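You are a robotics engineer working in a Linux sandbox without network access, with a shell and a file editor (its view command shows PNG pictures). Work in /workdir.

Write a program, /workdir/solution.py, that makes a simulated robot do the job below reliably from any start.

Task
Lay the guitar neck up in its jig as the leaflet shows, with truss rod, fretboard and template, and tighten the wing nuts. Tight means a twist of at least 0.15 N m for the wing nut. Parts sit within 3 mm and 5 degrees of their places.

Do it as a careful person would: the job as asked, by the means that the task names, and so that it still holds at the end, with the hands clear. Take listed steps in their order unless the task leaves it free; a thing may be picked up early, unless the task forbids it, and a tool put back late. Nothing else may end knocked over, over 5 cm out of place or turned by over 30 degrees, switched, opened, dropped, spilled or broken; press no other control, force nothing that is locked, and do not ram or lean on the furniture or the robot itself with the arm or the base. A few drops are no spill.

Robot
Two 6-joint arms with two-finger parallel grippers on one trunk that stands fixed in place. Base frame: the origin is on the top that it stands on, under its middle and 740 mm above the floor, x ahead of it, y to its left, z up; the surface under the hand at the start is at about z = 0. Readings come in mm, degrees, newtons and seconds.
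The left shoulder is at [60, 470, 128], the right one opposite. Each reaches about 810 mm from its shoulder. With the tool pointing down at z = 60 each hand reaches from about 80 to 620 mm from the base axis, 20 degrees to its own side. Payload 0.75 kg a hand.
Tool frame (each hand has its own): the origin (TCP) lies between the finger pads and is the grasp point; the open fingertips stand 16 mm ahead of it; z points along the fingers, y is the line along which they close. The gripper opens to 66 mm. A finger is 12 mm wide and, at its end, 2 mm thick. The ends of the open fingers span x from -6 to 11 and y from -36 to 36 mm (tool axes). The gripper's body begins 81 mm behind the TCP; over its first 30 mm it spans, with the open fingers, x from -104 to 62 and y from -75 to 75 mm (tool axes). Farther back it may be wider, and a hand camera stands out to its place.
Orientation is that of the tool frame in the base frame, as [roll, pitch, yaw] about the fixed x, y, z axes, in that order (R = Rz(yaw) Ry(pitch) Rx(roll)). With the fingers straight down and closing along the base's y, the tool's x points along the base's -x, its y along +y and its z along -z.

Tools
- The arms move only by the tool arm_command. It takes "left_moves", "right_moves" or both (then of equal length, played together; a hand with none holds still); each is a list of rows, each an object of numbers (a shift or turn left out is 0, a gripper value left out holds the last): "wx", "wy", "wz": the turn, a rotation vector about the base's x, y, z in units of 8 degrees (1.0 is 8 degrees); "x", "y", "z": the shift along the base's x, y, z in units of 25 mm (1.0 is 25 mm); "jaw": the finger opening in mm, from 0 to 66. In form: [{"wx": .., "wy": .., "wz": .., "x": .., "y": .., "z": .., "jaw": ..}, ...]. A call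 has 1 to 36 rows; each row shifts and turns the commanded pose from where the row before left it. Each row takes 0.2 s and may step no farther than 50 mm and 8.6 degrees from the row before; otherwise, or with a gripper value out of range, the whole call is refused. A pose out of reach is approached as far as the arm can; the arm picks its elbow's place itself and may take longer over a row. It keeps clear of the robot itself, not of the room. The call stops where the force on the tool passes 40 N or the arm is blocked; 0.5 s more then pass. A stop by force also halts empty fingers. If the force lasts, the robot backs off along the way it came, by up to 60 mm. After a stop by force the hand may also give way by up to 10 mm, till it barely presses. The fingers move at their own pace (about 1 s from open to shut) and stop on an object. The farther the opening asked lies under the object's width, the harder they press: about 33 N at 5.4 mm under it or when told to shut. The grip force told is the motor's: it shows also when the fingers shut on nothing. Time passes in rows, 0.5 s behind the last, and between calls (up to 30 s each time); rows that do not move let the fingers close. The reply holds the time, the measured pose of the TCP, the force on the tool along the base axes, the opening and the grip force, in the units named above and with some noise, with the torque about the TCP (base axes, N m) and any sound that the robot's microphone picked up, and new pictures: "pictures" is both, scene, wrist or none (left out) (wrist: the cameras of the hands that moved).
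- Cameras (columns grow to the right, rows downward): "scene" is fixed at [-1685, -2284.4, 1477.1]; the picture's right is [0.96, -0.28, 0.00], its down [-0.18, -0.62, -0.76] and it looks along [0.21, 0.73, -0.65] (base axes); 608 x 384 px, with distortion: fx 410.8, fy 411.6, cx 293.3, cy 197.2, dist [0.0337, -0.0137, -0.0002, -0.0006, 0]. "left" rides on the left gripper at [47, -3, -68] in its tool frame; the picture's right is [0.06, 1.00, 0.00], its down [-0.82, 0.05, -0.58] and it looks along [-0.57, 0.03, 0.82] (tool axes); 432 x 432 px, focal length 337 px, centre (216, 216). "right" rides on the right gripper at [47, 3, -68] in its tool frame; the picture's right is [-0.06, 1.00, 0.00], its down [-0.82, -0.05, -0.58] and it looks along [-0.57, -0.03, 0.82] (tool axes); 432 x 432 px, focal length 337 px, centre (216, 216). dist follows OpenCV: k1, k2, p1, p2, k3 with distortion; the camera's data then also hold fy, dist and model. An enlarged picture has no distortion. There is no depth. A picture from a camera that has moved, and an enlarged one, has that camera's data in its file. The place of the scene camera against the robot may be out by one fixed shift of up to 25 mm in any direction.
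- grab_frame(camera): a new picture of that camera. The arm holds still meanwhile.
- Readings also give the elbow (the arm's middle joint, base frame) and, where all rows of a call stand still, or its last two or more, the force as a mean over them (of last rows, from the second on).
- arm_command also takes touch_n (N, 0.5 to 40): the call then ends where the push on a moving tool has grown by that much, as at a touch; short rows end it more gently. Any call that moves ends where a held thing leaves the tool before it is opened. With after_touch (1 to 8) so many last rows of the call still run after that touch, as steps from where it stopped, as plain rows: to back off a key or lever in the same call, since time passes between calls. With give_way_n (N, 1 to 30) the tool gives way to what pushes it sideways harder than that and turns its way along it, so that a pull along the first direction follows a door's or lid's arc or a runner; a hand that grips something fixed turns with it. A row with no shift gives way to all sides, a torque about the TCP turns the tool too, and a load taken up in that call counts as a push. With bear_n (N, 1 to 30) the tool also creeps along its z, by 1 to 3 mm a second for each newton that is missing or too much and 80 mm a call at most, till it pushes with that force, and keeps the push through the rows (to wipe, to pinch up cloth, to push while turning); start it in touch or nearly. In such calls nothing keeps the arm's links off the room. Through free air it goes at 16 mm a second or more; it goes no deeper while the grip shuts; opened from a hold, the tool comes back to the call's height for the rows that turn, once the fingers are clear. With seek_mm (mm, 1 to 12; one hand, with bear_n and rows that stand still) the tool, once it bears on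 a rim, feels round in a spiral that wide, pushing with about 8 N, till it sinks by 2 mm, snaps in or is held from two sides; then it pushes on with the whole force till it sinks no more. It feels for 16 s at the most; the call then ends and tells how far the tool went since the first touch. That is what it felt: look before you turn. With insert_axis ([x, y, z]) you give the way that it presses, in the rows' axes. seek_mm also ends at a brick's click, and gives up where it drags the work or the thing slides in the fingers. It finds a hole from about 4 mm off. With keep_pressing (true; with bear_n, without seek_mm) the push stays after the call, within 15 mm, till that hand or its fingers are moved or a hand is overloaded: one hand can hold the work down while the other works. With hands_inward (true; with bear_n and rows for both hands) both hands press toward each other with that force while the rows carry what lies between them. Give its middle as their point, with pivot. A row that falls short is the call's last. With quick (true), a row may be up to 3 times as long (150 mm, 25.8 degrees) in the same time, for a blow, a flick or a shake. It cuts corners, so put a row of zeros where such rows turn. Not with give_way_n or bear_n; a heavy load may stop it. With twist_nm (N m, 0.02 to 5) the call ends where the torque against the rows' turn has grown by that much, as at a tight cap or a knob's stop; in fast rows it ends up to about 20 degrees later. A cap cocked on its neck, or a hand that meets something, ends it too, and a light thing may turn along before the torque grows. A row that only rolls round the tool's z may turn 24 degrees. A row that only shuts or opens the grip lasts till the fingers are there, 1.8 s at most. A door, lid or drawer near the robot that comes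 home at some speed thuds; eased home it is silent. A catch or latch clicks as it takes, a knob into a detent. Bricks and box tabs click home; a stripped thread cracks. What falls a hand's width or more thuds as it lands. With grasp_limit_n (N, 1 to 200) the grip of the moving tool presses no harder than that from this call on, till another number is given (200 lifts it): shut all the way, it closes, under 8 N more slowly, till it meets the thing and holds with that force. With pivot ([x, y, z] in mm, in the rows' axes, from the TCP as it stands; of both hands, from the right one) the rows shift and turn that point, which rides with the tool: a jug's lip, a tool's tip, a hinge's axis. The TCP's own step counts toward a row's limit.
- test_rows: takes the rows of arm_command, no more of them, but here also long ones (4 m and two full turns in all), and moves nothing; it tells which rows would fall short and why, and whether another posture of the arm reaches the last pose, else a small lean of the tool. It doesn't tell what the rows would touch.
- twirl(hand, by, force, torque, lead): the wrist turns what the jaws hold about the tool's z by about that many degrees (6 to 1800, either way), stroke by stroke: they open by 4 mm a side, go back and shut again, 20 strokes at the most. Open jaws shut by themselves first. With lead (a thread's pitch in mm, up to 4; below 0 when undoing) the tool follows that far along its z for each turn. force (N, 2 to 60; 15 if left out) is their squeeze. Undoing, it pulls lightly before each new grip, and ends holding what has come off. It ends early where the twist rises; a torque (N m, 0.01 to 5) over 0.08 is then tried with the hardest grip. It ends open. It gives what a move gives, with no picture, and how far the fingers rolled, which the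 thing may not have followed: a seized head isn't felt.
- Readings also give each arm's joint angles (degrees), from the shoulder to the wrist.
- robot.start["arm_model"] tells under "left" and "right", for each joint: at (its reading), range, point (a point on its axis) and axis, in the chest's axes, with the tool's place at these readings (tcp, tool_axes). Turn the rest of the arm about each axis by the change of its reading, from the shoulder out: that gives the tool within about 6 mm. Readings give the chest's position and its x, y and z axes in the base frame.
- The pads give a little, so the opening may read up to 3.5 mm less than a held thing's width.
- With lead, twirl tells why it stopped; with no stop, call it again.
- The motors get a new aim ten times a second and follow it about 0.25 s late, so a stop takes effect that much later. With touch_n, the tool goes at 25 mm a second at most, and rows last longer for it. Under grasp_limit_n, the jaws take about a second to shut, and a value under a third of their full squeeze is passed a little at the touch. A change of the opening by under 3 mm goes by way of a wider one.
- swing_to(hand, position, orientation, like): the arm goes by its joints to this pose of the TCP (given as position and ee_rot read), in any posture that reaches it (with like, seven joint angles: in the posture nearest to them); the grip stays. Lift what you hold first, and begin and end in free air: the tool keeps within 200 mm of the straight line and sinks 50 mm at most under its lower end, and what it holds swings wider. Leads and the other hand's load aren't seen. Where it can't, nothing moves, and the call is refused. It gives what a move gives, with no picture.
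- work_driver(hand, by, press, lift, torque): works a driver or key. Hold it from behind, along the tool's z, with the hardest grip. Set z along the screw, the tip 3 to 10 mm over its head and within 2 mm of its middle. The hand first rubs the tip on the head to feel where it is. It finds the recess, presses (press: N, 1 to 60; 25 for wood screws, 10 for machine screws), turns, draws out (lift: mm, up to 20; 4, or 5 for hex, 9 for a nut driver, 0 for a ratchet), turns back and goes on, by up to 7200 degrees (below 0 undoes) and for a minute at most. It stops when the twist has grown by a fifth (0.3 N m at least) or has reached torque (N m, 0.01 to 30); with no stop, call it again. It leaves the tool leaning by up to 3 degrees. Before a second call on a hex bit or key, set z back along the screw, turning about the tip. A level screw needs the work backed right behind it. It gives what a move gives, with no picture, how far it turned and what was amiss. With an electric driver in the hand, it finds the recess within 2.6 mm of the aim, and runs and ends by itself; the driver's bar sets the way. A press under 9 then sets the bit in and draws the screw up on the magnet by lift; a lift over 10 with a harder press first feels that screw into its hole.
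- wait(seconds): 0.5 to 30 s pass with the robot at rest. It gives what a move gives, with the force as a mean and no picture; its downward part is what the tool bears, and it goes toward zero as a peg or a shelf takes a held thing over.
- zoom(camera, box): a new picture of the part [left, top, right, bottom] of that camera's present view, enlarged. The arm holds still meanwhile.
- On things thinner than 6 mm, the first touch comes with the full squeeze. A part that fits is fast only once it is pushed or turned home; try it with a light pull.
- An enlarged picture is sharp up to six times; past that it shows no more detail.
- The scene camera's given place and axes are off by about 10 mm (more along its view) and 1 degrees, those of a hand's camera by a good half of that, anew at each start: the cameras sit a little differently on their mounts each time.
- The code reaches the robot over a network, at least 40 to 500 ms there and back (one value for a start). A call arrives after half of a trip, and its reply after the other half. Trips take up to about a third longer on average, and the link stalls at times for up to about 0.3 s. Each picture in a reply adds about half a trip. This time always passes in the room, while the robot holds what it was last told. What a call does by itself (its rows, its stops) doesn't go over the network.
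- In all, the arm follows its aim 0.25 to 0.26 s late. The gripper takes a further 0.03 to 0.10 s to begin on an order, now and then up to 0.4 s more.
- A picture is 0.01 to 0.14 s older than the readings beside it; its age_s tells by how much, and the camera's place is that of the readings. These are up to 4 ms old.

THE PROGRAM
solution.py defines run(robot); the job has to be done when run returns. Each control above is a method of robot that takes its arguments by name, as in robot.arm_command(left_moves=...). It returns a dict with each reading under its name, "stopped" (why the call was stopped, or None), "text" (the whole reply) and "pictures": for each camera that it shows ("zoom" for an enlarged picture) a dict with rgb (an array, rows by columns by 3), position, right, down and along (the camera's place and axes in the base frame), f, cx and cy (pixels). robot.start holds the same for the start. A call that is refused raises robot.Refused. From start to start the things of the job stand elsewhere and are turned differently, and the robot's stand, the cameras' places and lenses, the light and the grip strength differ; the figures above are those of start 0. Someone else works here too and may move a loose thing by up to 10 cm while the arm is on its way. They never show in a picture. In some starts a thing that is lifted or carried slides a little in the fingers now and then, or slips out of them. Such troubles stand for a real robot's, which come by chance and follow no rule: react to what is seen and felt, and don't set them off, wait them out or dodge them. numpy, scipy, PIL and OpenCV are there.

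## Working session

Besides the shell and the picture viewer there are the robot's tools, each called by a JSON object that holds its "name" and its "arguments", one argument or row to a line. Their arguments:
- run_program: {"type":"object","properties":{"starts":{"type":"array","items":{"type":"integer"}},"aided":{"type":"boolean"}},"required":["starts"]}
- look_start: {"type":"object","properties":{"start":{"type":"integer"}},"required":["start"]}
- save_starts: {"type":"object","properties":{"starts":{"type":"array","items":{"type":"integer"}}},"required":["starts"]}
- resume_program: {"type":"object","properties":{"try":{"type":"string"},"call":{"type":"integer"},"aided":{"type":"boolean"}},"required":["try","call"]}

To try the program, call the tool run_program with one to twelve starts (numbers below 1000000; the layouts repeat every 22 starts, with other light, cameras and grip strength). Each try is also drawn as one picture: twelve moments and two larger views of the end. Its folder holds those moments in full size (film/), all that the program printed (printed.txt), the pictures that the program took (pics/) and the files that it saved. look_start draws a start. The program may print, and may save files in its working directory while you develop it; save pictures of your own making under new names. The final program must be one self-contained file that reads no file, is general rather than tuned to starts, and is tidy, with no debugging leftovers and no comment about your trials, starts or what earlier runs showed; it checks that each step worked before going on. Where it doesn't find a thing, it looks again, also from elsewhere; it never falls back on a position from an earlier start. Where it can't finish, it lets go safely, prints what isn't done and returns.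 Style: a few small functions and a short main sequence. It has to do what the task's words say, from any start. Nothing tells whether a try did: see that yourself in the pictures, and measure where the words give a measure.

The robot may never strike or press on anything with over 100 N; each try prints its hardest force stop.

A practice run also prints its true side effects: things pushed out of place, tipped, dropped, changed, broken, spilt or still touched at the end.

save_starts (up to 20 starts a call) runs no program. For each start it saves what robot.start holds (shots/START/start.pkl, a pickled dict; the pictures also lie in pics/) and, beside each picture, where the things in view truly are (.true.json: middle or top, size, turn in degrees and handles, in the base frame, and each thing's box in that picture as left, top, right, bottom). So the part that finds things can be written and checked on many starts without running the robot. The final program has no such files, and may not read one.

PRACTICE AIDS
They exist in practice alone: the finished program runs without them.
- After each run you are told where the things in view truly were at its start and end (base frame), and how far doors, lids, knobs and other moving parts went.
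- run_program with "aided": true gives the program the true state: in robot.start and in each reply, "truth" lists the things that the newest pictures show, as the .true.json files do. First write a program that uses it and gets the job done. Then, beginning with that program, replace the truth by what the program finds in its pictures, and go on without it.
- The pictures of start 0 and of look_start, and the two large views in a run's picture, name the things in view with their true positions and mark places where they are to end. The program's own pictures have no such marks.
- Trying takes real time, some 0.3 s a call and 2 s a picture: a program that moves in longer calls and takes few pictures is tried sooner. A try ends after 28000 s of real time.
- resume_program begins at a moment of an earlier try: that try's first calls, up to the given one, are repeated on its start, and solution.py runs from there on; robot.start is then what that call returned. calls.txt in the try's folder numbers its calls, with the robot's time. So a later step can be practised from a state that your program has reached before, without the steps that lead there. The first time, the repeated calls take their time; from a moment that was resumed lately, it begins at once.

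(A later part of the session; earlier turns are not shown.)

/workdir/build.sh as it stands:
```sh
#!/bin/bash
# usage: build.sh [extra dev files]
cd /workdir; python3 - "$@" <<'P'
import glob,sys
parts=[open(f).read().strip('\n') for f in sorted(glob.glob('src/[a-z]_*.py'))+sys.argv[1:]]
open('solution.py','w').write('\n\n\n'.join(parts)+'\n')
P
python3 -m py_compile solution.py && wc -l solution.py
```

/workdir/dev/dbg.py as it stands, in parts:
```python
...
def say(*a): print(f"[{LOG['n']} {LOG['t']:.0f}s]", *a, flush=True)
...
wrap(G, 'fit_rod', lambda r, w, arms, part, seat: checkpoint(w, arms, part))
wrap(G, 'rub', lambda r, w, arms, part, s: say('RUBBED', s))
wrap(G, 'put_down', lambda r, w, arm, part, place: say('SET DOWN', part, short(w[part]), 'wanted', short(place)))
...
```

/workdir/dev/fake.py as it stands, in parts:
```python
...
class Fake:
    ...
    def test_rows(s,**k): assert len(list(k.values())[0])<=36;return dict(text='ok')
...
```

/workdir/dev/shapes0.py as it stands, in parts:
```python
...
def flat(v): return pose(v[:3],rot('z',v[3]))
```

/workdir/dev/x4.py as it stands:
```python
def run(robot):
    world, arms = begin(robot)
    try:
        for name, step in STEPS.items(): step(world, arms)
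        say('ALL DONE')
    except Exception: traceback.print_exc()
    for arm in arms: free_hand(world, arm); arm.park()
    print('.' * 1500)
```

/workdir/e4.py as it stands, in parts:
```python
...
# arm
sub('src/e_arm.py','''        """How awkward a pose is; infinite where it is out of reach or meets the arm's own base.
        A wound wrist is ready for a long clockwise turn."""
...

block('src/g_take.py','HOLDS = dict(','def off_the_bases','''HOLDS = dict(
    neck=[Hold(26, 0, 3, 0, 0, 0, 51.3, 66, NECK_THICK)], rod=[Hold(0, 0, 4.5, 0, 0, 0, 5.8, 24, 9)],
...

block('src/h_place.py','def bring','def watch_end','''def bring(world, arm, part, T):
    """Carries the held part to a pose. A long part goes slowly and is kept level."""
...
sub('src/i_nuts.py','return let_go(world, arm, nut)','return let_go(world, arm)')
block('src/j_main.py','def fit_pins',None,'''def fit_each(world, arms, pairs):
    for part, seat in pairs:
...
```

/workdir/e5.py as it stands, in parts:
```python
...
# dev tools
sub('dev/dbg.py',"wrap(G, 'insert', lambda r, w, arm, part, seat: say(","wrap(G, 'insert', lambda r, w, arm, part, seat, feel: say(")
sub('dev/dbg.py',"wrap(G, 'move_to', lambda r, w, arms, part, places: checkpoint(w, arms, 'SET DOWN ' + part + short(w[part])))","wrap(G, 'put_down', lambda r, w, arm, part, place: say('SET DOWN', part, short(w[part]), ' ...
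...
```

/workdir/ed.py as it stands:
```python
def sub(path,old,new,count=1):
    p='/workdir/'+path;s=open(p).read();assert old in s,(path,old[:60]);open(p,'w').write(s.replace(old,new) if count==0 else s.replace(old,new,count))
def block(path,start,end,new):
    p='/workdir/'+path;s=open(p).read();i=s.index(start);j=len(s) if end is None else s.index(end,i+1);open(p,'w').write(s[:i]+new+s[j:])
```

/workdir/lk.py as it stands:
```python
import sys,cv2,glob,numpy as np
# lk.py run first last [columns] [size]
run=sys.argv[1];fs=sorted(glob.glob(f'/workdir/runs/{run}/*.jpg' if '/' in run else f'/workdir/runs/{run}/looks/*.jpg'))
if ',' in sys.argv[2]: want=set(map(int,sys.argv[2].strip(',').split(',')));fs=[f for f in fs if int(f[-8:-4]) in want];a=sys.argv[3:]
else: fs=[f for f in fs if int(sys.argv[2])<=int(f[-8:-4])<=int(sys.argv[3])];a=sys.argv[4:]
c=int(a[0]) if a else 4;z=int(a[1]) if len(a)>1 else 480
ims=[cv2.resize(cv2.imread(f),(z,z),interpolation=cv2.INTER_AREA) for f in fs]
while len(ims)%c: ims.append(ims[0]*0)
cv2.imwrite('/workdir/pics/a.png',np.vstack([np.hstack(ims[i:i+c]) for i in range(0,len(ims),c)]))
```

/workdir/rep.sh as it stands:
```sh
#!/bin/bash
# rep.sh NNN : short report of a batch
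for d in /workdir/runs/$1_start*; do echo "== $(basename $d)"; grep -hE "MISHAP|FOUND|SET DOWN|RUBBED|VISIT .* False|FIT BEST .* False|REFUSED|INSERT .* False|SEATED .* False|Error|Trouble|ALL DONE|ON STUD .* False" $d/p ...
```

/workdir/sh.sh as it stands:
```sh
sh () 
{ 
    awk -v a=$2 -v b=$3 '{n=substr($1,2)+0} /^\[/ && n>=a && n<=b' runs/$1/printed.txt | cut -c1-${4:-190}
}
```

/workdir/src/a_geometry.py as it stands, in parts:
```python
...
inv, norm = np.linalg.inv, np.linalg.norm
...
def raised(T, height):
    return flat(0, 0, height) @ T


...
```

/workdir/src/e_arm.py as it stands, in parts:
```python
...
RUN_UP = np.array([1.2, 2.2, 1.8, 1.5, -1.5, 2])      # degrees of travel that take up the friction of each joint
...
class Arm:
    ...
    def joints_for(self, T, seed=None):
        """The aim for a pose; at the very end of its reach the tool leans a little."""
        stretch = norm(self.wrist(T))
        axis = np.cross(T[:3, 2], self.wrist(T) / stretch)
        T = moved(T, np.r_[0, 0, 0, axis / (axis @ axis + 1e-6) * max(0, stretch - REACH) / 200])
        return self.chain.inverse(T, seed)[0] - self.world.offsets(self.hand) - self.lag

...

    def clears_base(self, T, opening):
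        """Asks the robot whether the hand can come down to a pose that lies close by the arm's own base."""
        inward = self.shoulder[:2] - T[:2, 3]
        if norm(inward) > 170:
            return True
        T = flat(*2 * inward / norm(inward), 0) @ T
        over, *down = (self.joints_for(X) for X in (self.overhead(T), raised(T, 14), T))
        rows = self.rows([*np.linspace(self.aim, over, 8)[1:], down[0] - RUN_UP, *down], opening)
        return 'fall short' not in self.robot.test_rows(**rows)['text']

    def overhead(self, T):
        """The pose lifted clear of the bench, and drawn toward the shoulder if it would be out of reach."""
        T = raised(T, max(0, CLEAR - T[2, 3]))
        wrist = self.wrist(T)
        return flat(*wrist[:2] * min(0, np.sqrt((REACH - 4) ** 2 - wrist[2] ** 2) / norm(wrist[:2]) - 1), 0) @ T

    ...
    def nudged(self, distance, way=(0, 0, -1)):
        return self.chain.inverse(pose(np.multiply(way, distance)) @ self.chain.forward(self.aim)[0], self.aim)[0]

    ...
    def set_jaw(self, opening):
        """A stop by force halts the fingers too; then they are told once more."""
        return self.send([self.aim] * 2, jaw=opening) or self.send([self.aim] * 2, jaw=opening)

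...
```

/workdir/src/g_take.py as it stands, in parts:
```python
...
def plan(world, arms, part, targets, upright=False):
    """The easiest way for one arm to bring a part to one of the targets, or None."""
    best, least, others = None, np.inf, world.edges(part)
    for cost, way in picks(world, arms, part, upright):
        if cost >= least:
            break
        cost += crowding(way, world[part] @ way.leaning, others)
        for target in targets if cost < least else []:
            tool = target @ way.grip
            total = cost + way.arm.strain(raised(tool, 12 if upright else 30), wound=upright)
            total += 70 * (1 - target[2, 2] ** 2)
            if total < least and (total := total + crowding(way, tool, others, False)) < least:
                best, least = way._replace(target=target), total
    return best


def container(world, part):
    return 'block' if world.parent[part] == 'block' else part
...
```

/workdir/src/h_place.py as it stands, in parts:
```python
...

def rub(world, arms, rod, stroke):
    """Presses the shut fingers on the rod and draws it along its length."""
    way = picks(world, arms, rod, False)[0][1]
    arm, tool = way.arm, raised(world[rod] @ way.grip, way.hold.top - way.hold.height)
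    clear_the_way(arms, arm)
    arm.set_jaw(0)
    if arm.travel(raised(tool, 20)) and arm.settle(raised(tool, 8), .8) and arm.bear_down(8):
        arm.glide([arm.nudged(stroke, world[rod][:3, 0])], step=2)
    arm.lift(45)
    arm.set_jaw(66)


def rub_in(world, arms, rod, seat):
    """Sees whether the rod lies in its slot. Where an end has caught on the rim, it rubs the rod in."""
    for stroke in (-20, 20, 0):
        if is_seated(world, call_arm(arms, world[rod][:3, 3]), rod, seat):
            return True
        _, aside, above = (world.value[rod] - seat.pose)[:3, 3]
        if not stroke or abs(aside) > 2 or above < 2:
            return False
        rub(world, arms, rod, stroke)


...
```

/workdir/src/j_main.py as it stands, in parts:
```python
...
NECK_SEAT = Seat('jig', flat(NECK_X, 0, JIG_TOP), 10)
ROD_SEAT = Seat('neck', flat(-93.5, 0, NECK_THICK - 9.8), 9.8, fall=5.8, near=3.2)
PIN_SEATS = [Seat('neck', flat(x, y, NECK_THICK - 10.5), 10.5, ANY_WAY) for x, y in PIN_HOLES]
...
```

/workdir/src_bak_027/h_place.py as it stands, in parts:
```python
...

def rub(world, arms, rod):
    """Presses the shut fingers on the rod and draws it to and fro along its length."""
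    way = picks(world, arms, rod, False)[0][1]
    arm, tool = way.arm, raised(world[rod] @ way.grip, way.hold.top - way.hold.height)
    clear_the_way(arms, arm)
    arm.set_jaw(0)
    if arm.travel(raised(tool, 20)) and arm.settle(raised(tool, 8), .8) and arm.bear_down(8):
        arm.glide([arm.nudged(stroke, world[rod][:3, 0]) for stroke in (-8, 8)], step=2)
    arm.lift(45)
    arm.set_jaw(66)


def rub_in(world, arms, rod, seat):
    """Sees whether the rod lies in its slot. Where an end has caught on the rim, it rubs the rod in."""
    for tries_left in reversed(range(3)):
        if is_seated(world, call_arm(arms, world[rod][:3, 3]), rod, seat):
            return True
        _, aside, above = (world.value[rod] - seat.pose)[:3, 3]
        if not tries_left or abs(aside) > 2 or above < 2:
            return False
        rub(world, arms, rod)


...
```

```bash
cd /workdir; ./rep.sh 028; grep -E "CAND|candidates|TRIAL|plan nut|TAKEN nut|close in|hand would|reach" runs/028_start3/printed.txt | cut -c1-170 | grep -v "False False" | head -90; grep -c "CAND" runs/028_start3/printed.txt
```

```text
== 028_start11
[50 80s] INSERT neck False [-1.06 -0.22  3.91  0.08  0.19  0.09]
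[113 181s] SEATED rod False [ 2.33 -0.73  9.46  0.01 -0.38 -0.23]
[123 201s] RUBBED -20
[130 209s] SEATED rod False [ 0.6  -0.01  5.83  0.37  0.74 -0.07]
[142 233s] RUBBED 20
[149 242s] SEATED rod False [ 0.84  0.03  5.6   0.66  0.8  -0.03]
[149 242s] MISHAP Mishap does not lie right in fit_rod
[159 259s] FOUND AGAIN rod (368.5,53.6,34.7 yaw -89.99 tilt 1.04) TRUE rod [368.0, 53.0, 39.0] yaw -90.0 tilt 4 z [30.0, 48.0]
[165 267s] SEATED rod False [1.91 0.11 5.39 0.58 0.9  0.04]
[173 284s] RUBBED -20
[176 287s] ALL DONE
== 028_start16
[100 177s] SEATED rod False [0.06 0.21 5.63 0.32 1.11 0.08]
[109 198s] RUBBED -20
[112 201s] ALL DONE
== 028_start18
[96 184s] SEATED rod False [ 1.07 -0.06  9.09  0.11 -0.46 -0.12]
[107 209s] RUBBED -20
[114 219s] SEATED rod False [ 0.72 -0.24  8.93  0.16 -0.41 -0.17]
[124 242s] RUBBED 20
[131 253s] SEATED rod False [ 1.44 -0.06  9.17  0.2  -0.55 -0.14]
[131 253s] MISHAP Mishap does not lie right in fit_rod
[141 273s] FOUND AGAIN rod (366.8,50.8,40.7 yaw -89.40 tilt 0.44) TRUE rod [369.0, 50.0, 43.0] yaw -90.0 tilt 0 z [38.0, 49.0]
[147 283s] SEATED rod False [ 2.37 -0.09  9.2   0.23 -0.58 -0.16]
[155 302s] RUBBED -20
[162 312s] SEATED rod False [ 2.39 -0.57  9.24 -0.   -0.38 -0.19]
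[173 338s] RUBBED 20
[180 348s] SEATED rod False [ 4.73 -0.93  9.68  0.23 -0.51 -0.29]
[190 368s] FOUND AGAIN rod (365.3,49.3,40.9 yaw -89.72 tilt 0.41) TRUE rod [368.0, 48.0, 43.0] yaw -90.0 tilt 4 z [38.0, 49.0]
[223 423s] ALL DONE
== 028_start3
[302 187s] REFUSED swing_to it found no way there; nothing moved
[311 208s] SET DOWN nut 3 (245.4,-21.2,0.0 yaw -0.11 tilt 0.00)
[331 242s] SET DOWN nut 3 (243.5,-20.0,0.0 yaw 0.35 tilt 0.00)
[352 281s] SET DOWN nut 3 (244.2,-19.3,0.0 yaw -150.19 tilt 0.00)
[358 288s] MISHAP Mishap is not where it was in make_sure < take < fetch < trial < nut_test < run < <module> < _run_code < _run_module_as_main
[370 305s] FOUND AGAIN nut 3 (242.3,-20.8,0.0 yaw -151.07 tilt 0.00) TRUE nut 3 [245.0, -21.0, 9.0] yaw 30.0 tilt 0 z [0.0, 18.0]
[390 339s] SET DOWN nut 3 (244.8,-20.2,0.0 yaw -149.91 tilt 0.00)
[467 458s] SEATED rod False [-0.03  1.41  9.14 -0.87 -0.53  0.24]
[476 476s] RUBBED -20
[483 484s] SEATED rod False [ 0.01  0.47  4.77  0.47  0.92 -0.08]
[491 502s] RUBBED 20
[498 510s] SEATED rod False [ 0.01  0.45  5.09  0.37  0.9  -0.07]
[498 510s] MISHAP Mishap does not lie right in fit_rod
[506 524s] FOUND AGAIN rod (364.3,152.7,36.3 yaw -89.74 tilt 1.20) TRUE rod [368.0, 153.0, 39.0] yaw -90.0 tilt 3 z [30.0, 48.0]
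[512 531s] SEATED rod False [ 0.01  0.41  4.94  0.39  0.93 -0.06]
[521 550s] RUBBED -20
[524 553s] ALL DONE
[47 85s] candidates 111
[273 142s] every row is in reach
[274 160s] CAND x0 w14.2 lean-5 tilt-40 yaw-43 room -5/-5 False True
[274 160s] CAND x0 w14.2 lean-9 tilt-40 yaw-43 room -1/-1 False True
[274 160s] CAND x0 w14.2 lean10 tilt30 yaw137 room -6/-2 False True
[274 160s] CAND x0 w34 lean10 tilt-30 yaw-113 room 6/6 False True
[274 160s] CAND x-13 w3.5 lean-9 tilt-40 yaw-23 room 1/1 False True
[274 160s] CAND x-13 w3.5 lean-15 tilt-40 yaw-23 room 8/8 False True
[274 160s] CAND x-13 w3.5 lean-21 tilt-40 yaw-23 room 8/8 True True
[274 160s] CAND x-13 w3.5 lean-17 tilt-30 yaw-23 room 7/7 False True
[274 160s] CAND x-13 w3.5 lean-24 tilt-30 yaw-23 room 8/8 False True
[274 160s] CAND x-13 w3.5 lean-19 tilt-20 yaw-23 room 2/6 False True
[274 160s] CAND x-13 w3.5 lean-26 tilt-20 yaw-23 room 8/8 False True
[274 160s] CAND x-13 w3.5 lean-28 tilt-10 yaw-23 room 5/8 False True
[274 160s] CAND x-13 w3.5 lean-28 tilt-0 yaw-23 room 2/8 False True
[274 160s] CAND x-13 w3.5 lean28 tilt0 yaw157 room 0/7 False True
[274 160s] CAND x-13 w3.5 lean28 tilt10 yaw157 room 3/7 False True
[274 160s] CAND x-13 w3.5 lean19 tilt20 yaw157 room -1/7 False True
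[274 160s] CAND x-13 w3.5 lean26 tilt20 yaw157 room 7/7 False True
[274 160s] CAND x-13 w3.5 lean10 tilt30 yaw157 room -4/7 False True
[274 160s] CAND x-13 w3.5 lean17 tilt30 yaw157 room 5/7 False True
[274 160s] CAND x-13 w3.5 lean24 tilt30 yaw157 room 7/7 False True
[274 160s] CAND x-13 w3.5 lean5 tilt40 yaw157 room -3/7 False True
[274 160s] CAND x-13 w3.5 lean9 tilt40 yaw157 room 3/7 False True
[274 160s] CAND x-13 w3.5 lean15 tilt40 yaw157 room 7/7 False True
[274 160s] CAND x-13 w3.5 lean21 tilt40 yaw157 room 8/8 False True
[287 160s] plan nut 3 (49.1,349.0,0.0 yaw 157.21 tilt 0.00) ('left', 3.5, '(-19.9,6.3,25.0 yaw -0.00 tilt 47.44)', '(245.0,-20.0,0.0 yaw 0.00 tilt 0.00)')
[297 180s] close in True [ 0.49 -0.59  0.01  0.05  0.21  0.19]
[300 185s] TAKEN nut 3
[312 208s] TRIAL False (245.4,-21.2,0.0 yaw -0.11 tilt 0.00)
[312 208s] plan nut 3 (245.4,-21.2,0.0 yaw -0.11 tilt 0.00) ('right', 3.5, '(14.0,-6.3,24.9 yaw 0.00 tilt 28.00)', '(245.0,-20.0,0.0 yaw 0.00 tilt 0.00)')
[320 223s] close in True [-0.69  0.4   0.58 -0.42  0.17 -0.53]
[322 227s] TAKEN nut 3
[332 242s] TRIAL True (242.5,-20.5,-0.0 yaw 0.35 tilt 0.00)
[332 242s] plan nut 3 (242.5,-20.5,-0.0 yaw 0.35 tilt 0.00) ('right', 3.5, '(-14.0,-6.3,24.9 yaw 180.00 tilt 28.00)', '(245.0,-20.0,0.0 yaw -150.00 tilt 0.00)')
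[341 260s] close in True [ 0.68 -0.2   0.25  0.07  0.   -0.5 ]
[343 264s] TAKEN nut 3
[353 281s] TRIAL True (242.6,-21.4,-0.0 yaw -150.19 tilt 0.00)
[353 281s] plan nut 3 (242.6,-21.4,-0.0 yaw -150.19 tilt 0.00) ('right', 3.5, '(12.0,4.6,25.7 yaw 180.00 tilt 20.00)', '(245.0,-20.0,0.0 yaw -150.00 tilt 0.00)')
[358 288s] TRIAL failed
[370 305s] plan nut 3 (242.3,-20.8,0.0 yaw -151.07 tilt 0.00) ('right', 3.5, '(12.0,0.0,26.5 yaw 180.00 tilt 0.00)', '(245.0,-20.0,0.0 yaw -150.00 tilt 0.00)')
[379 320s] close in True [-0.97 -0.21 -0.18  0.18 -0.23 -0.34]
[381 324s] TAKEN nut 3
[391 339s] TRIAL True (245.4,-20.2,0.0 yaw -149.91 tilt 0.00)
[398 352s] close in True [-0.19  0.09  0.48  0.07  0.03 -0.21]
[437 414s] close in True [ 0.16  0.51 -0.15  0.02 -0.2   0.03]
111
```

```bash
cd /workdir; for r in 028_start11 028_start18 028_start3 028_start16; do echo == $r; awk '/INSERT rod/{f=1} f' runs/$r/printed.txt | grep -E "TRUE rod|RUBBED|lower|lift|INSERT" | grep -v FOUND | awk '/TRUE/{k=$5$6$7; if(k==p) next; p=k} {print}' | sed 's/ est (.*//; s/ M \[.*//' | cut -c1-150 | head -26; done
```

```text
== 028_start11
[103 166s] INSERT rod True [ 1.39 -0.45  8.76  0.32 -0.17 -0.19]
[105 170s] lift 45.0 tool [373.52  51.81 101.07] give [ -4.97   1.52 -18.53   1.81   1.73   0.07] F [0.1, -0.3, -4.0]
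[109 175s]     TRUE rod [367.0, 52.0, 43.0] yaw -90.0 tilt 0 z [38.0, 49.0]
[120 194s] lower 11.0 tool [367.65  52.56  65.5 ] give [ 0.12 -0.19  4.   -0.13  0.03  0.07] F [1.0, -1.6, 11.1]
[122 199s] lift 45.0 tool [364.11  69.25 102.06] give [ -4.57   1.69 -18.75   1.81   1.53  -0.02] F [0.2, 0.1, -4.2]
[123 201s] RUBBED -20
[126 204s]     TRUE rod [368.0, 53.0, 39.0] yaw -90.0 tilt 1 z [30.0, 47.0]
[138 224s] lower 11.0 tool [366.48  53.75  60.61] give [-0.82 -0.25  1.63 -0.05 -0.01  0.14] F [1.7, -1.4, 7.9]
[139 226s] lower 3.0 tool [366.48  53.64  60.61] give [-0.82 -0.35  4.63 -0.15 -0.11  0.14] F [1.7, -0.8, 12.5]
[141 231s] lift 45.0 tool [372.1   41.23 101.26] give [ -4.87   1.4  -21.21   2.03   1.59   0.14] F [-0.7, -0.9, -3.1]
[142 233s] RUBBED 20
[170 277s] lower 11.0 tool [367.38  53.13  60.7 ] give [ 0.15 -0.17  3.89 -0.   -0.1   0.01] F [-1.4, 3.2, 6.8]
[172 282s] lift 45.0 tool [366.48  61.64 104.18] give [ -1.54   2.02 -18.4    1.93   1.6    0.44] F [-0.2, -0.4, -3.4]
[173 284s] RUBBED -20
[176 287s]     TRUE rod [368.0, 55.0, 34.0] yaw -90.0 tilt 0 z [30.0, 39.0]
== 028_start18
[86 167s] INSERT rod True [ 1.1   0.21  8.44  0.1  -0.23  0.05]
[88 171s] lift 45.0 tool [364.06  50.2   99.51] give [ -4.76   1.2  -20.41   1.82   1.51  -0.18] F [0.0, 0.9, -2.6]
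[92 177s]     TRUE rod [369.0, 52.0, 43.0] yaw -90.0 tilt 1 z [38.0, 49.0]
[104 201s] lower 11.0 tool [366.22  54.75  65.41] give [-0.38 -0.79  4.22  0.09  0.08  0.1 ] F [1.9, -1.6, 9.6]
[106 207s] lift 45.0 tool [360.53  69.81 101.31] give [ -3.95   1.07 -18.46   1.81   1.53  -0.1 ] F [0.3, 0.8, -3.8]
[107 209s] RUBBED -20
[110 212s]     TRUE rod [368.0, 54.0, 43.0] yaw -90.0 tilt 1 z [38.0, 49.0]
[121 234s] lower 11.0 tool [365.11  56.19  65.34] give [-0.82 -0.1   3.99 -0.03  0.12  0.12] F [2.1, -2.6, 10.9]
[123 240s] lift 45.0 tool [371.36  44.59 106.42] give [ -5.12   1.18 -21.18   1.82   1.51   0.01] F [-0.3, 0.0, -3.4]
[124 242s] RUBBED 20
[127 246s]     TRUE rod [369.0, 50.0, 43.0] yaw -90.0 tilt 0 z [38.0, 49.0]
[152 294s] lower 11.0 tool [365.89  54.47  65.48] give [-0.06 -0.15  2.7   0.    0.    0.1 ] F [3.8, -1.7, 10.9]
[154 300s] lift 45.0 tool [359.11  70.23 100.68] give [ -5.27   1.82 -19.18   1.71   1.53  -0.08] F [-0.2, -0.2, -3.8]
[155 302s] RUBBED -20
[158 306s]     TRUE rod [368.0, 52.0, 43.0] yaw -90.0 tilt 0 z [38.0, 49.0]
[170 329s] lower 11.0 tool [365.63  55.06  65.46] give [-0.01  0.1   2.82 -0.09 -0.09 -0.06] F [3.3, -2.0, 10.4]
[172 335s] lift 45.0 tool [370.01  42.66 104.63] give [ -7.15  -0.19 -22.41   1.82   1.51  -0.28] F [-0.7, -1.7, -3.5]
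[173 338s] RUBBED 20
[176 341s]     TRUE rod [368.0, 48.0, 43.0] yaw -90.0 tilt 4 z [38.0, 49.0]
[198 382s] lower 10.0 tool [363.76  48.32  61.83] give [-1.39  0.41 -1.08 -0.01  0.26  0.01] F [1.4, -2.7, 2.2]
[200 386s] lift 45.0 tool [363.89  49.91  99.63] give [ -5.4    2.82 -24.43   2.24   1.88   0.06] F [-0.5, -0.5, -4.8]
[201 386s]     TRUE rod [366.0, 49.0, 82.0] yaw -90.0 tilt 2 z [75.0, 88.0]
[203 389s]     TRUE rod [364.0, 55.0, 114.0] yaw -90.0 tilt 1 z [107.0, 120.0]
[205 392s]     TRUE rod [368.0, 57.0, 66.0] yaw -90.0 tilt 2 z [59.0, 74.0]
[208 395s]     TRUE rod [368.0, 57.0, 65.0] yaw -90.0 tilt 2 z [57.0, 74.0]
[210 399s]     TRUE rod [368.0, 57.0, 50.0] yaw -90.0 tilt 1 z [43.0, 56.0]
== 028_start3
[457 444s] INSERT rod True [ 1.04 -1.49  8.94 -0.1  -0.21 -0.02]
[459 448s] lift 45.0 tool [366.83 150.91 103.07] give [ -4.95   1.29 -14.72   1.11   1.32   0.23] F [-0.1, -0.1, -2.7]
[463 453s]     TRUE rod [369.0, 152.0, 44.0] yaw -90.0 tilt 46 z [36.0, 51.0]
[472 468s] lower 11.0 tool [365.9  153.75  64.09] give [-0.17 -0.63 -0.29 -0.    0.    0.1 ] F [1.3, -1.3, 3.7]
[473 469s] lower 3.0 tool [366.1  153.46  63.48] give [ 0.03 -0.94  2.12 -0.1  -0.1   0.1 ] F [3.1, -1.4, 7.4]
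[475 474s] lift 45.0 tool [361.17 166.07 100.37] give [ -4.27   2.55 -16.49   1.27   1.36   0.  ] F [0.2, 0.3, -3.0]
[476 476s] RUBBED -20
[479 480s]     TRUE rod [368.0, 154.0, 39.0] yaw -90.0 tilt 1 z [30.0, 47.0]
[488 494s] lower 11.0 tool [363.64 154.14  59.91] give [-0.65  0.27  4.09 -0.1  -0.1   0.1 ] F [0.0, 1.1, 12.3]
[490 500s] lift 45.0 tool [367.23 142.04 103.96] give [ -6.27   1.93 -16.26   1.55   1.68   0.23] F [-0.3, -0.1, -3.8]
[491 502s] RUBBED 20
[494 505s]     TRUE rod [368.0, 153.0, 39.0] yaw -90.0 tilt 3 z [30.0, 48.0]
[517 541s] lower 11.0 tool [364.21 154.53  60.01] give [-0.76  0.28  1.21 -0.1   0.    0.11] F [1.3, -0.8, 7.6]
[518 542s] lower 3.0 tool [364.21 154.43  59.91] give [-0.76  0.18  4.11 -0.1   0.    0.11] F [0.1, 2.0, 13.5]
[520 548s] lift 45.0 tool [360.16 165.44 100.54] give [ -5.1    1.89 -16.44   1.39   1.53   0.31] F [-0.1, 0.3, -3.9]
[521 550s] RUBBED -20
[524 553s]     TRUE rod [367.0, 155.0, 34.0] yaw -90.0 tilt 0 z [30.0, 39.0]
== 028_start16
[90 162s] INSERT rod True [ 0.59  0.42  6.54 -0.13 -0.11 -0.02]
[92 166s] lift 45.0 tool [370.89 155.71 104.65] give [ -5.83   1.26 -12.87   1.24   1.5   -0.15] F [-0.3, 0.3, -4.2]
[96 171s]     TRUE rod [368.0, 159.0, 39.0] yaw -90.0 tilt 1 z [30.0, 49.0]
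[106 190s] lower 11.0 tool [370.41 152.92  60.4 ] give [-1.01 -1.28  3.2  -0.07 -0.03  0.11] F [0.8, 0.0, 6.3]
[108 196s] lift 45.0 tool [364.63 162.5  102.83] give [ -5.1    0.9  -13.86   1.26   1.28   0.01] F [0.1, -0.6, -2.9]
[109 198s] RUBBED -20
[112 201s]     TRUE rod [368.0, 158.0, 34.0] yaw -90.0 tilt 0 z [30.0, 39.0]
```

```bash
cd /workdir; . ./sh.sh; sh 028_start3 287 313 190 | grep -v sweep | head -50; python3 lk.py 028_start3/nuts 285 392 6 260
```

```text
[287 160s] plan nut 3 (49.1,349.0,0.0 yaw 157.21 tilt 0.00) ('left', 3.5, '(-19.9,6.3,25.0 yaw -0.00 tilt 47.44)', '(245.0,-20.0,0.0 yaw 0.00 tilt 0.00)')
[289 167s] look left 
[289 167s]    nut True None (49.5,348.5,-0.0 yaw 153.21 tilt 0.00)
[289 167s]     TRUE nut 3 [53.0, 353.0, 9.0] yaw -24.0 tilt 0 z [0.0, 18.0] est (49.5,348.5,-0.0 yaw 153.21 tilt 0.00)
[291 170s] jaw 15 tool [126.21 216.19 147.06] give [-1.8   1.25 -3.03  0.31  0.07  0.21] F [-0.9, 3.5, -0.4] M [0.0, -0.08, 0.03] w 15.3
[293 172s] look left 
[293 172s]    nut True None (49.7,349.0,-0.0 yaw 157.21 tilt 0.00)
[293 172s]     TRUE nut 3 [53.0, 353.0, 9.0] yaw -24.0 tilt 0 z [0.0, 18.0] est (49.7,349.0,-0.0 yaw 157.21 tilt 0.00)
[296 178s] settle left [ 0.03  0.25 -0.23  0.01 -0.24 -0.02] lag [-0.42  0.09 -0.11 -0.22 -0.1  -0.35]
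[297 180s] lower 12.8 tool [ 64.91 335.17  25.06] give [-0.61 -0.13 -0.14  0.16 -0.08  0.22] F [0.1, -1.3, 1.8] M [0.08, 0.0, -0.03] w 15.3
[297 180s] close in True [ 0.49 -0.59  0.01  0.05  0.21  0.19]
[298 182s] jaw 0 tool [ 65.21 335.68  25.16] give [-0.31  0.37 -0.04  0.3  -0.15 -0.01] F [2.1, 0.3, 2.3] M [0.01, 0.01, 0.01] w 3.2
[300 185s] lift 45.0 tool [ 64.69 316.39  84.38] give [-2.68  5.06 -4.81  1.49  0.25 -0.1 ] F [1.2, 1.3, -3.7] M [-0.09, 0.0, -0.07] w 2.9
[300 185s] TAKEN nut 3
[302 187s] REFUSED swing_to it found no way there; nothing moved
[305 197s] look left jig:0.87 neck:1.00 board:0.43 bar 0:0.40 nut 3 in hand moved [ 0.15  0.   -0.07  0.    0.01 -0.06]
[305 197s]    nut True left (-0.5,0.2,-30.6 yaw 18.81 tilt 43.29)
[305 197s]     TRUE nut 3 [251.0, -14.0, 39.0] yaw -172.0 tilt 14 z [26.0, 53.0] est (242.5,-16.0,33.3 yaw 21.97 tilt 0.08)
[307 201s] settle left [-1.54 -0.35  0.67  0.16  0.06  0.25] lag [-0.27  0.34  0.19 -0.06  0.02 -0.07]
[308 203s] lower 13.4 tool [225.91 -13.76  27.16] give [-0.96 -1.12  7.25 -0.41 -0.34  0.05] F [-1.6, 2.1, 10.0] M [0.19, -0.13, 0.11] w 2.9
[309 204s] jaw 15 tool [224.63 -13.19  20.99] give [-2.25 -0.57  1.04  0.03 -0.03 -0.11] F [-0.6, -0.7, 5.6] M [0.13, -0.05, 0.1] w 14.6
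[310 207s] lift 45.0 tool [225.27 -14.67  65.82] give [ -2.96   4.25 -17.32   1.87   0.55  -0.03] F [-0.1, 1.1, -3.6] M [-0.06, 0.0, -0.04] w 14.6
[311 208s] SET DOWN nut 3 (245.4,-21.2,0.0 yaw -0.11 tilt 0.00) wanted (245.0,-20.0,0.0 yaw 0.00 tilt 0.00)
[312 208s] look left jig:0.88 rod:0.91 board:0.77 template:0.60 bar 0:1.00 bar 1:1.00
[312 208s]    nut False None (245.4,-21.2,0.0 yaw -0.11 tilt 0.00)
[312 208s]     TRUE nut 3 [256.0, -20.0, 9.0] yaw 167.0 tilt 0 z [0.0, 18.0] est (245.4,-21.2,0.0 yaw -0.11 tilt 0.00)
[312 208s] TRIAL False (245.4,-21.2,0.0 yaw -0.11 tilt 0.00)
[312 208s] plan nut 3 (245.4,-21.2,0.0 yaw -0.11 tilt 0.00) ('right', 3.5, '(14.0,-6.3,24.9 yaw 0.00 tilt 28.00)', '(245.0,-20.0,0.0 yaw 0.00 tilt 0.00)')
```

```bash
cd /workdir; python3 - <<'E'
from ed import *
block('src/e_arm.py','    def clears_base','    def overhead','''    def clears_base(self, T, opening):
        """Asks the robot whether the hand, at that opening, can come down to a pose close by the arm's own base."""
        inward = self.shoulder[:2] - T[:2, 3]
        if norm(inward) > 170:
            return True
        if abs(self.opening - opening) > 2:
            self.set_jaw(opening)
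        T = flat(*2 * inward / norm(inward), 0) @ T
        over, *down = (self.joints_for(X) for X in (self.overhead(T), raised(T, 14), T))
        rows = self.rows([*np.linspace(self.aim, over, 8)[1:], down[0] - RUN_UP, *down])
        return 'fall short' not in self.robot.test_rows(**rows)['text']

''')
sub('src/g_take.py','''                best, least = way._replace(target=target), total
    return best''','''                best, least = way._replace(target=target), total
    for arm in arms:
        if arm.opening < 60:
            arm.set_jaw(66)
    return best''')
sub('src/h_place.py','''def rub(world, arms, rod, stroke):
    """Presses the shut fingers on the rod and draws it along its length."""''','''def rub(world, arms, rod):
    """Presses the shut fingers on the rod and draws it a little toward the heel."""''')
sub('src/h_place.py',"arm.nudged(stroke, world[rod][:3, 0])","arm.nudged(-20, world[rod][:3, 0])")
sub('src/h_place.py',"    for stroke in (-20, 20, 0):\n","    for tries_left in reversed(range(4)):\n")
sub('src/h_place.py',"if not stroke or","if not tries_left or")
sub('src/h_place.py',"rub(world, arms, rod, stroke)","rub(world, arms, rod)")
sub('src/j_main.py',"flat(-93.5, 0,","flat(-94.2, 0,")
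sub('dev/dbg.py',"lambda r, w, arms, part, s: say('RUBBED', s))","lambda r, w, arms, part: say('RUBBED'))")
E
grep -n "def rub_in" -A28 src/h_place.py; for r in runs/02[2-8]_*; do grep -hE "plan .*'(left|right)'" $r/printed.txt | awk -v r=$(basename $r) '{s=$0; sub(/^[^(]*\(/,"",s); split(s,a,","); x=a[1]-60; y=(a[2]<0?-a[2]:a[2])-470; d=sqrt(x*x+y*y); if (d<190) printf "%s %s %s d=%.0f\n", r,$4,$5,d}' | sort -u | head -4; done
```

```text
251:def rub_in(world, arms, rod, seat):
252-    """Sees whether the rod lies in its slot. Where an end has caught on the rim, it rubs the rod in."""
253-    for tries_left in reversed(range(4)):
254-        if is_seated(world, call_arm(arms, world[rod][:3, 3]), rod, seat):
255-            return True
256-        _, aside, above = (world.value[rod] - seat.pose)[:3, 3]
257-        if not tries_left or abs(aside) > 2 or above < 2:
258-            return False
259-        rub(world, arms, rod)
260-
261-
262-def fit_rod(world, arms, rod, seat):
263-    """Drops the rod into its slot, unless it has fallen in already."""
264-    if (abs(apply(inv(world[seat.base] @ seat.pose) @ world[rod], [(-200, 0, 4), (200, 0, 4)])[:, 1]) < 12).all():
265-        if rub_in(world, arms, rod, seat):
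266-            return
267-        find_again(world, arms, rod)
268-    put_in(world, arms, rod, seat)
269-    expect(rub_in(world, arms, rod, seat), 'does not lie right')
022_start1 nut 1 d=155
022_start19 nut 1 d=163
023_start15 nut 0 d=184
025_start13 nut 2 d=135
025_start13 nut 2 d=138
025_start13 nut 3 d=146
025_start20 nut 2 d=132
026_start0 nut 1 d=154
026_start0 nut 1 d=156
026_start0 nut 2 d=135
026_start10 nut 0 d=159
026_start10 nut 1 d=182
026_start10 nut 1 d=184
026_start2 nut 1 d=150
026_start3 nut 3 d=118
027_start11 nut 0 d=140
027_start16 nut 2 d=144
027_start3 nut 3 d=118
027_start3 nut 3 d=119
028_start3 nut 3 d=121
```

```bash
cd /workdir; ./build.sh && OMP_NUM_THREADS=1 python3 dev/fake.py 0 | tail -5; OMP_NUM_THREADS=1 python3 dev/fake.py 1 | tail -5; awk 'length>120' solution.py; ./build.sh dev/dbg.py dev/x4.py
```

```text
1951 solution.py
2091 solution.py
```

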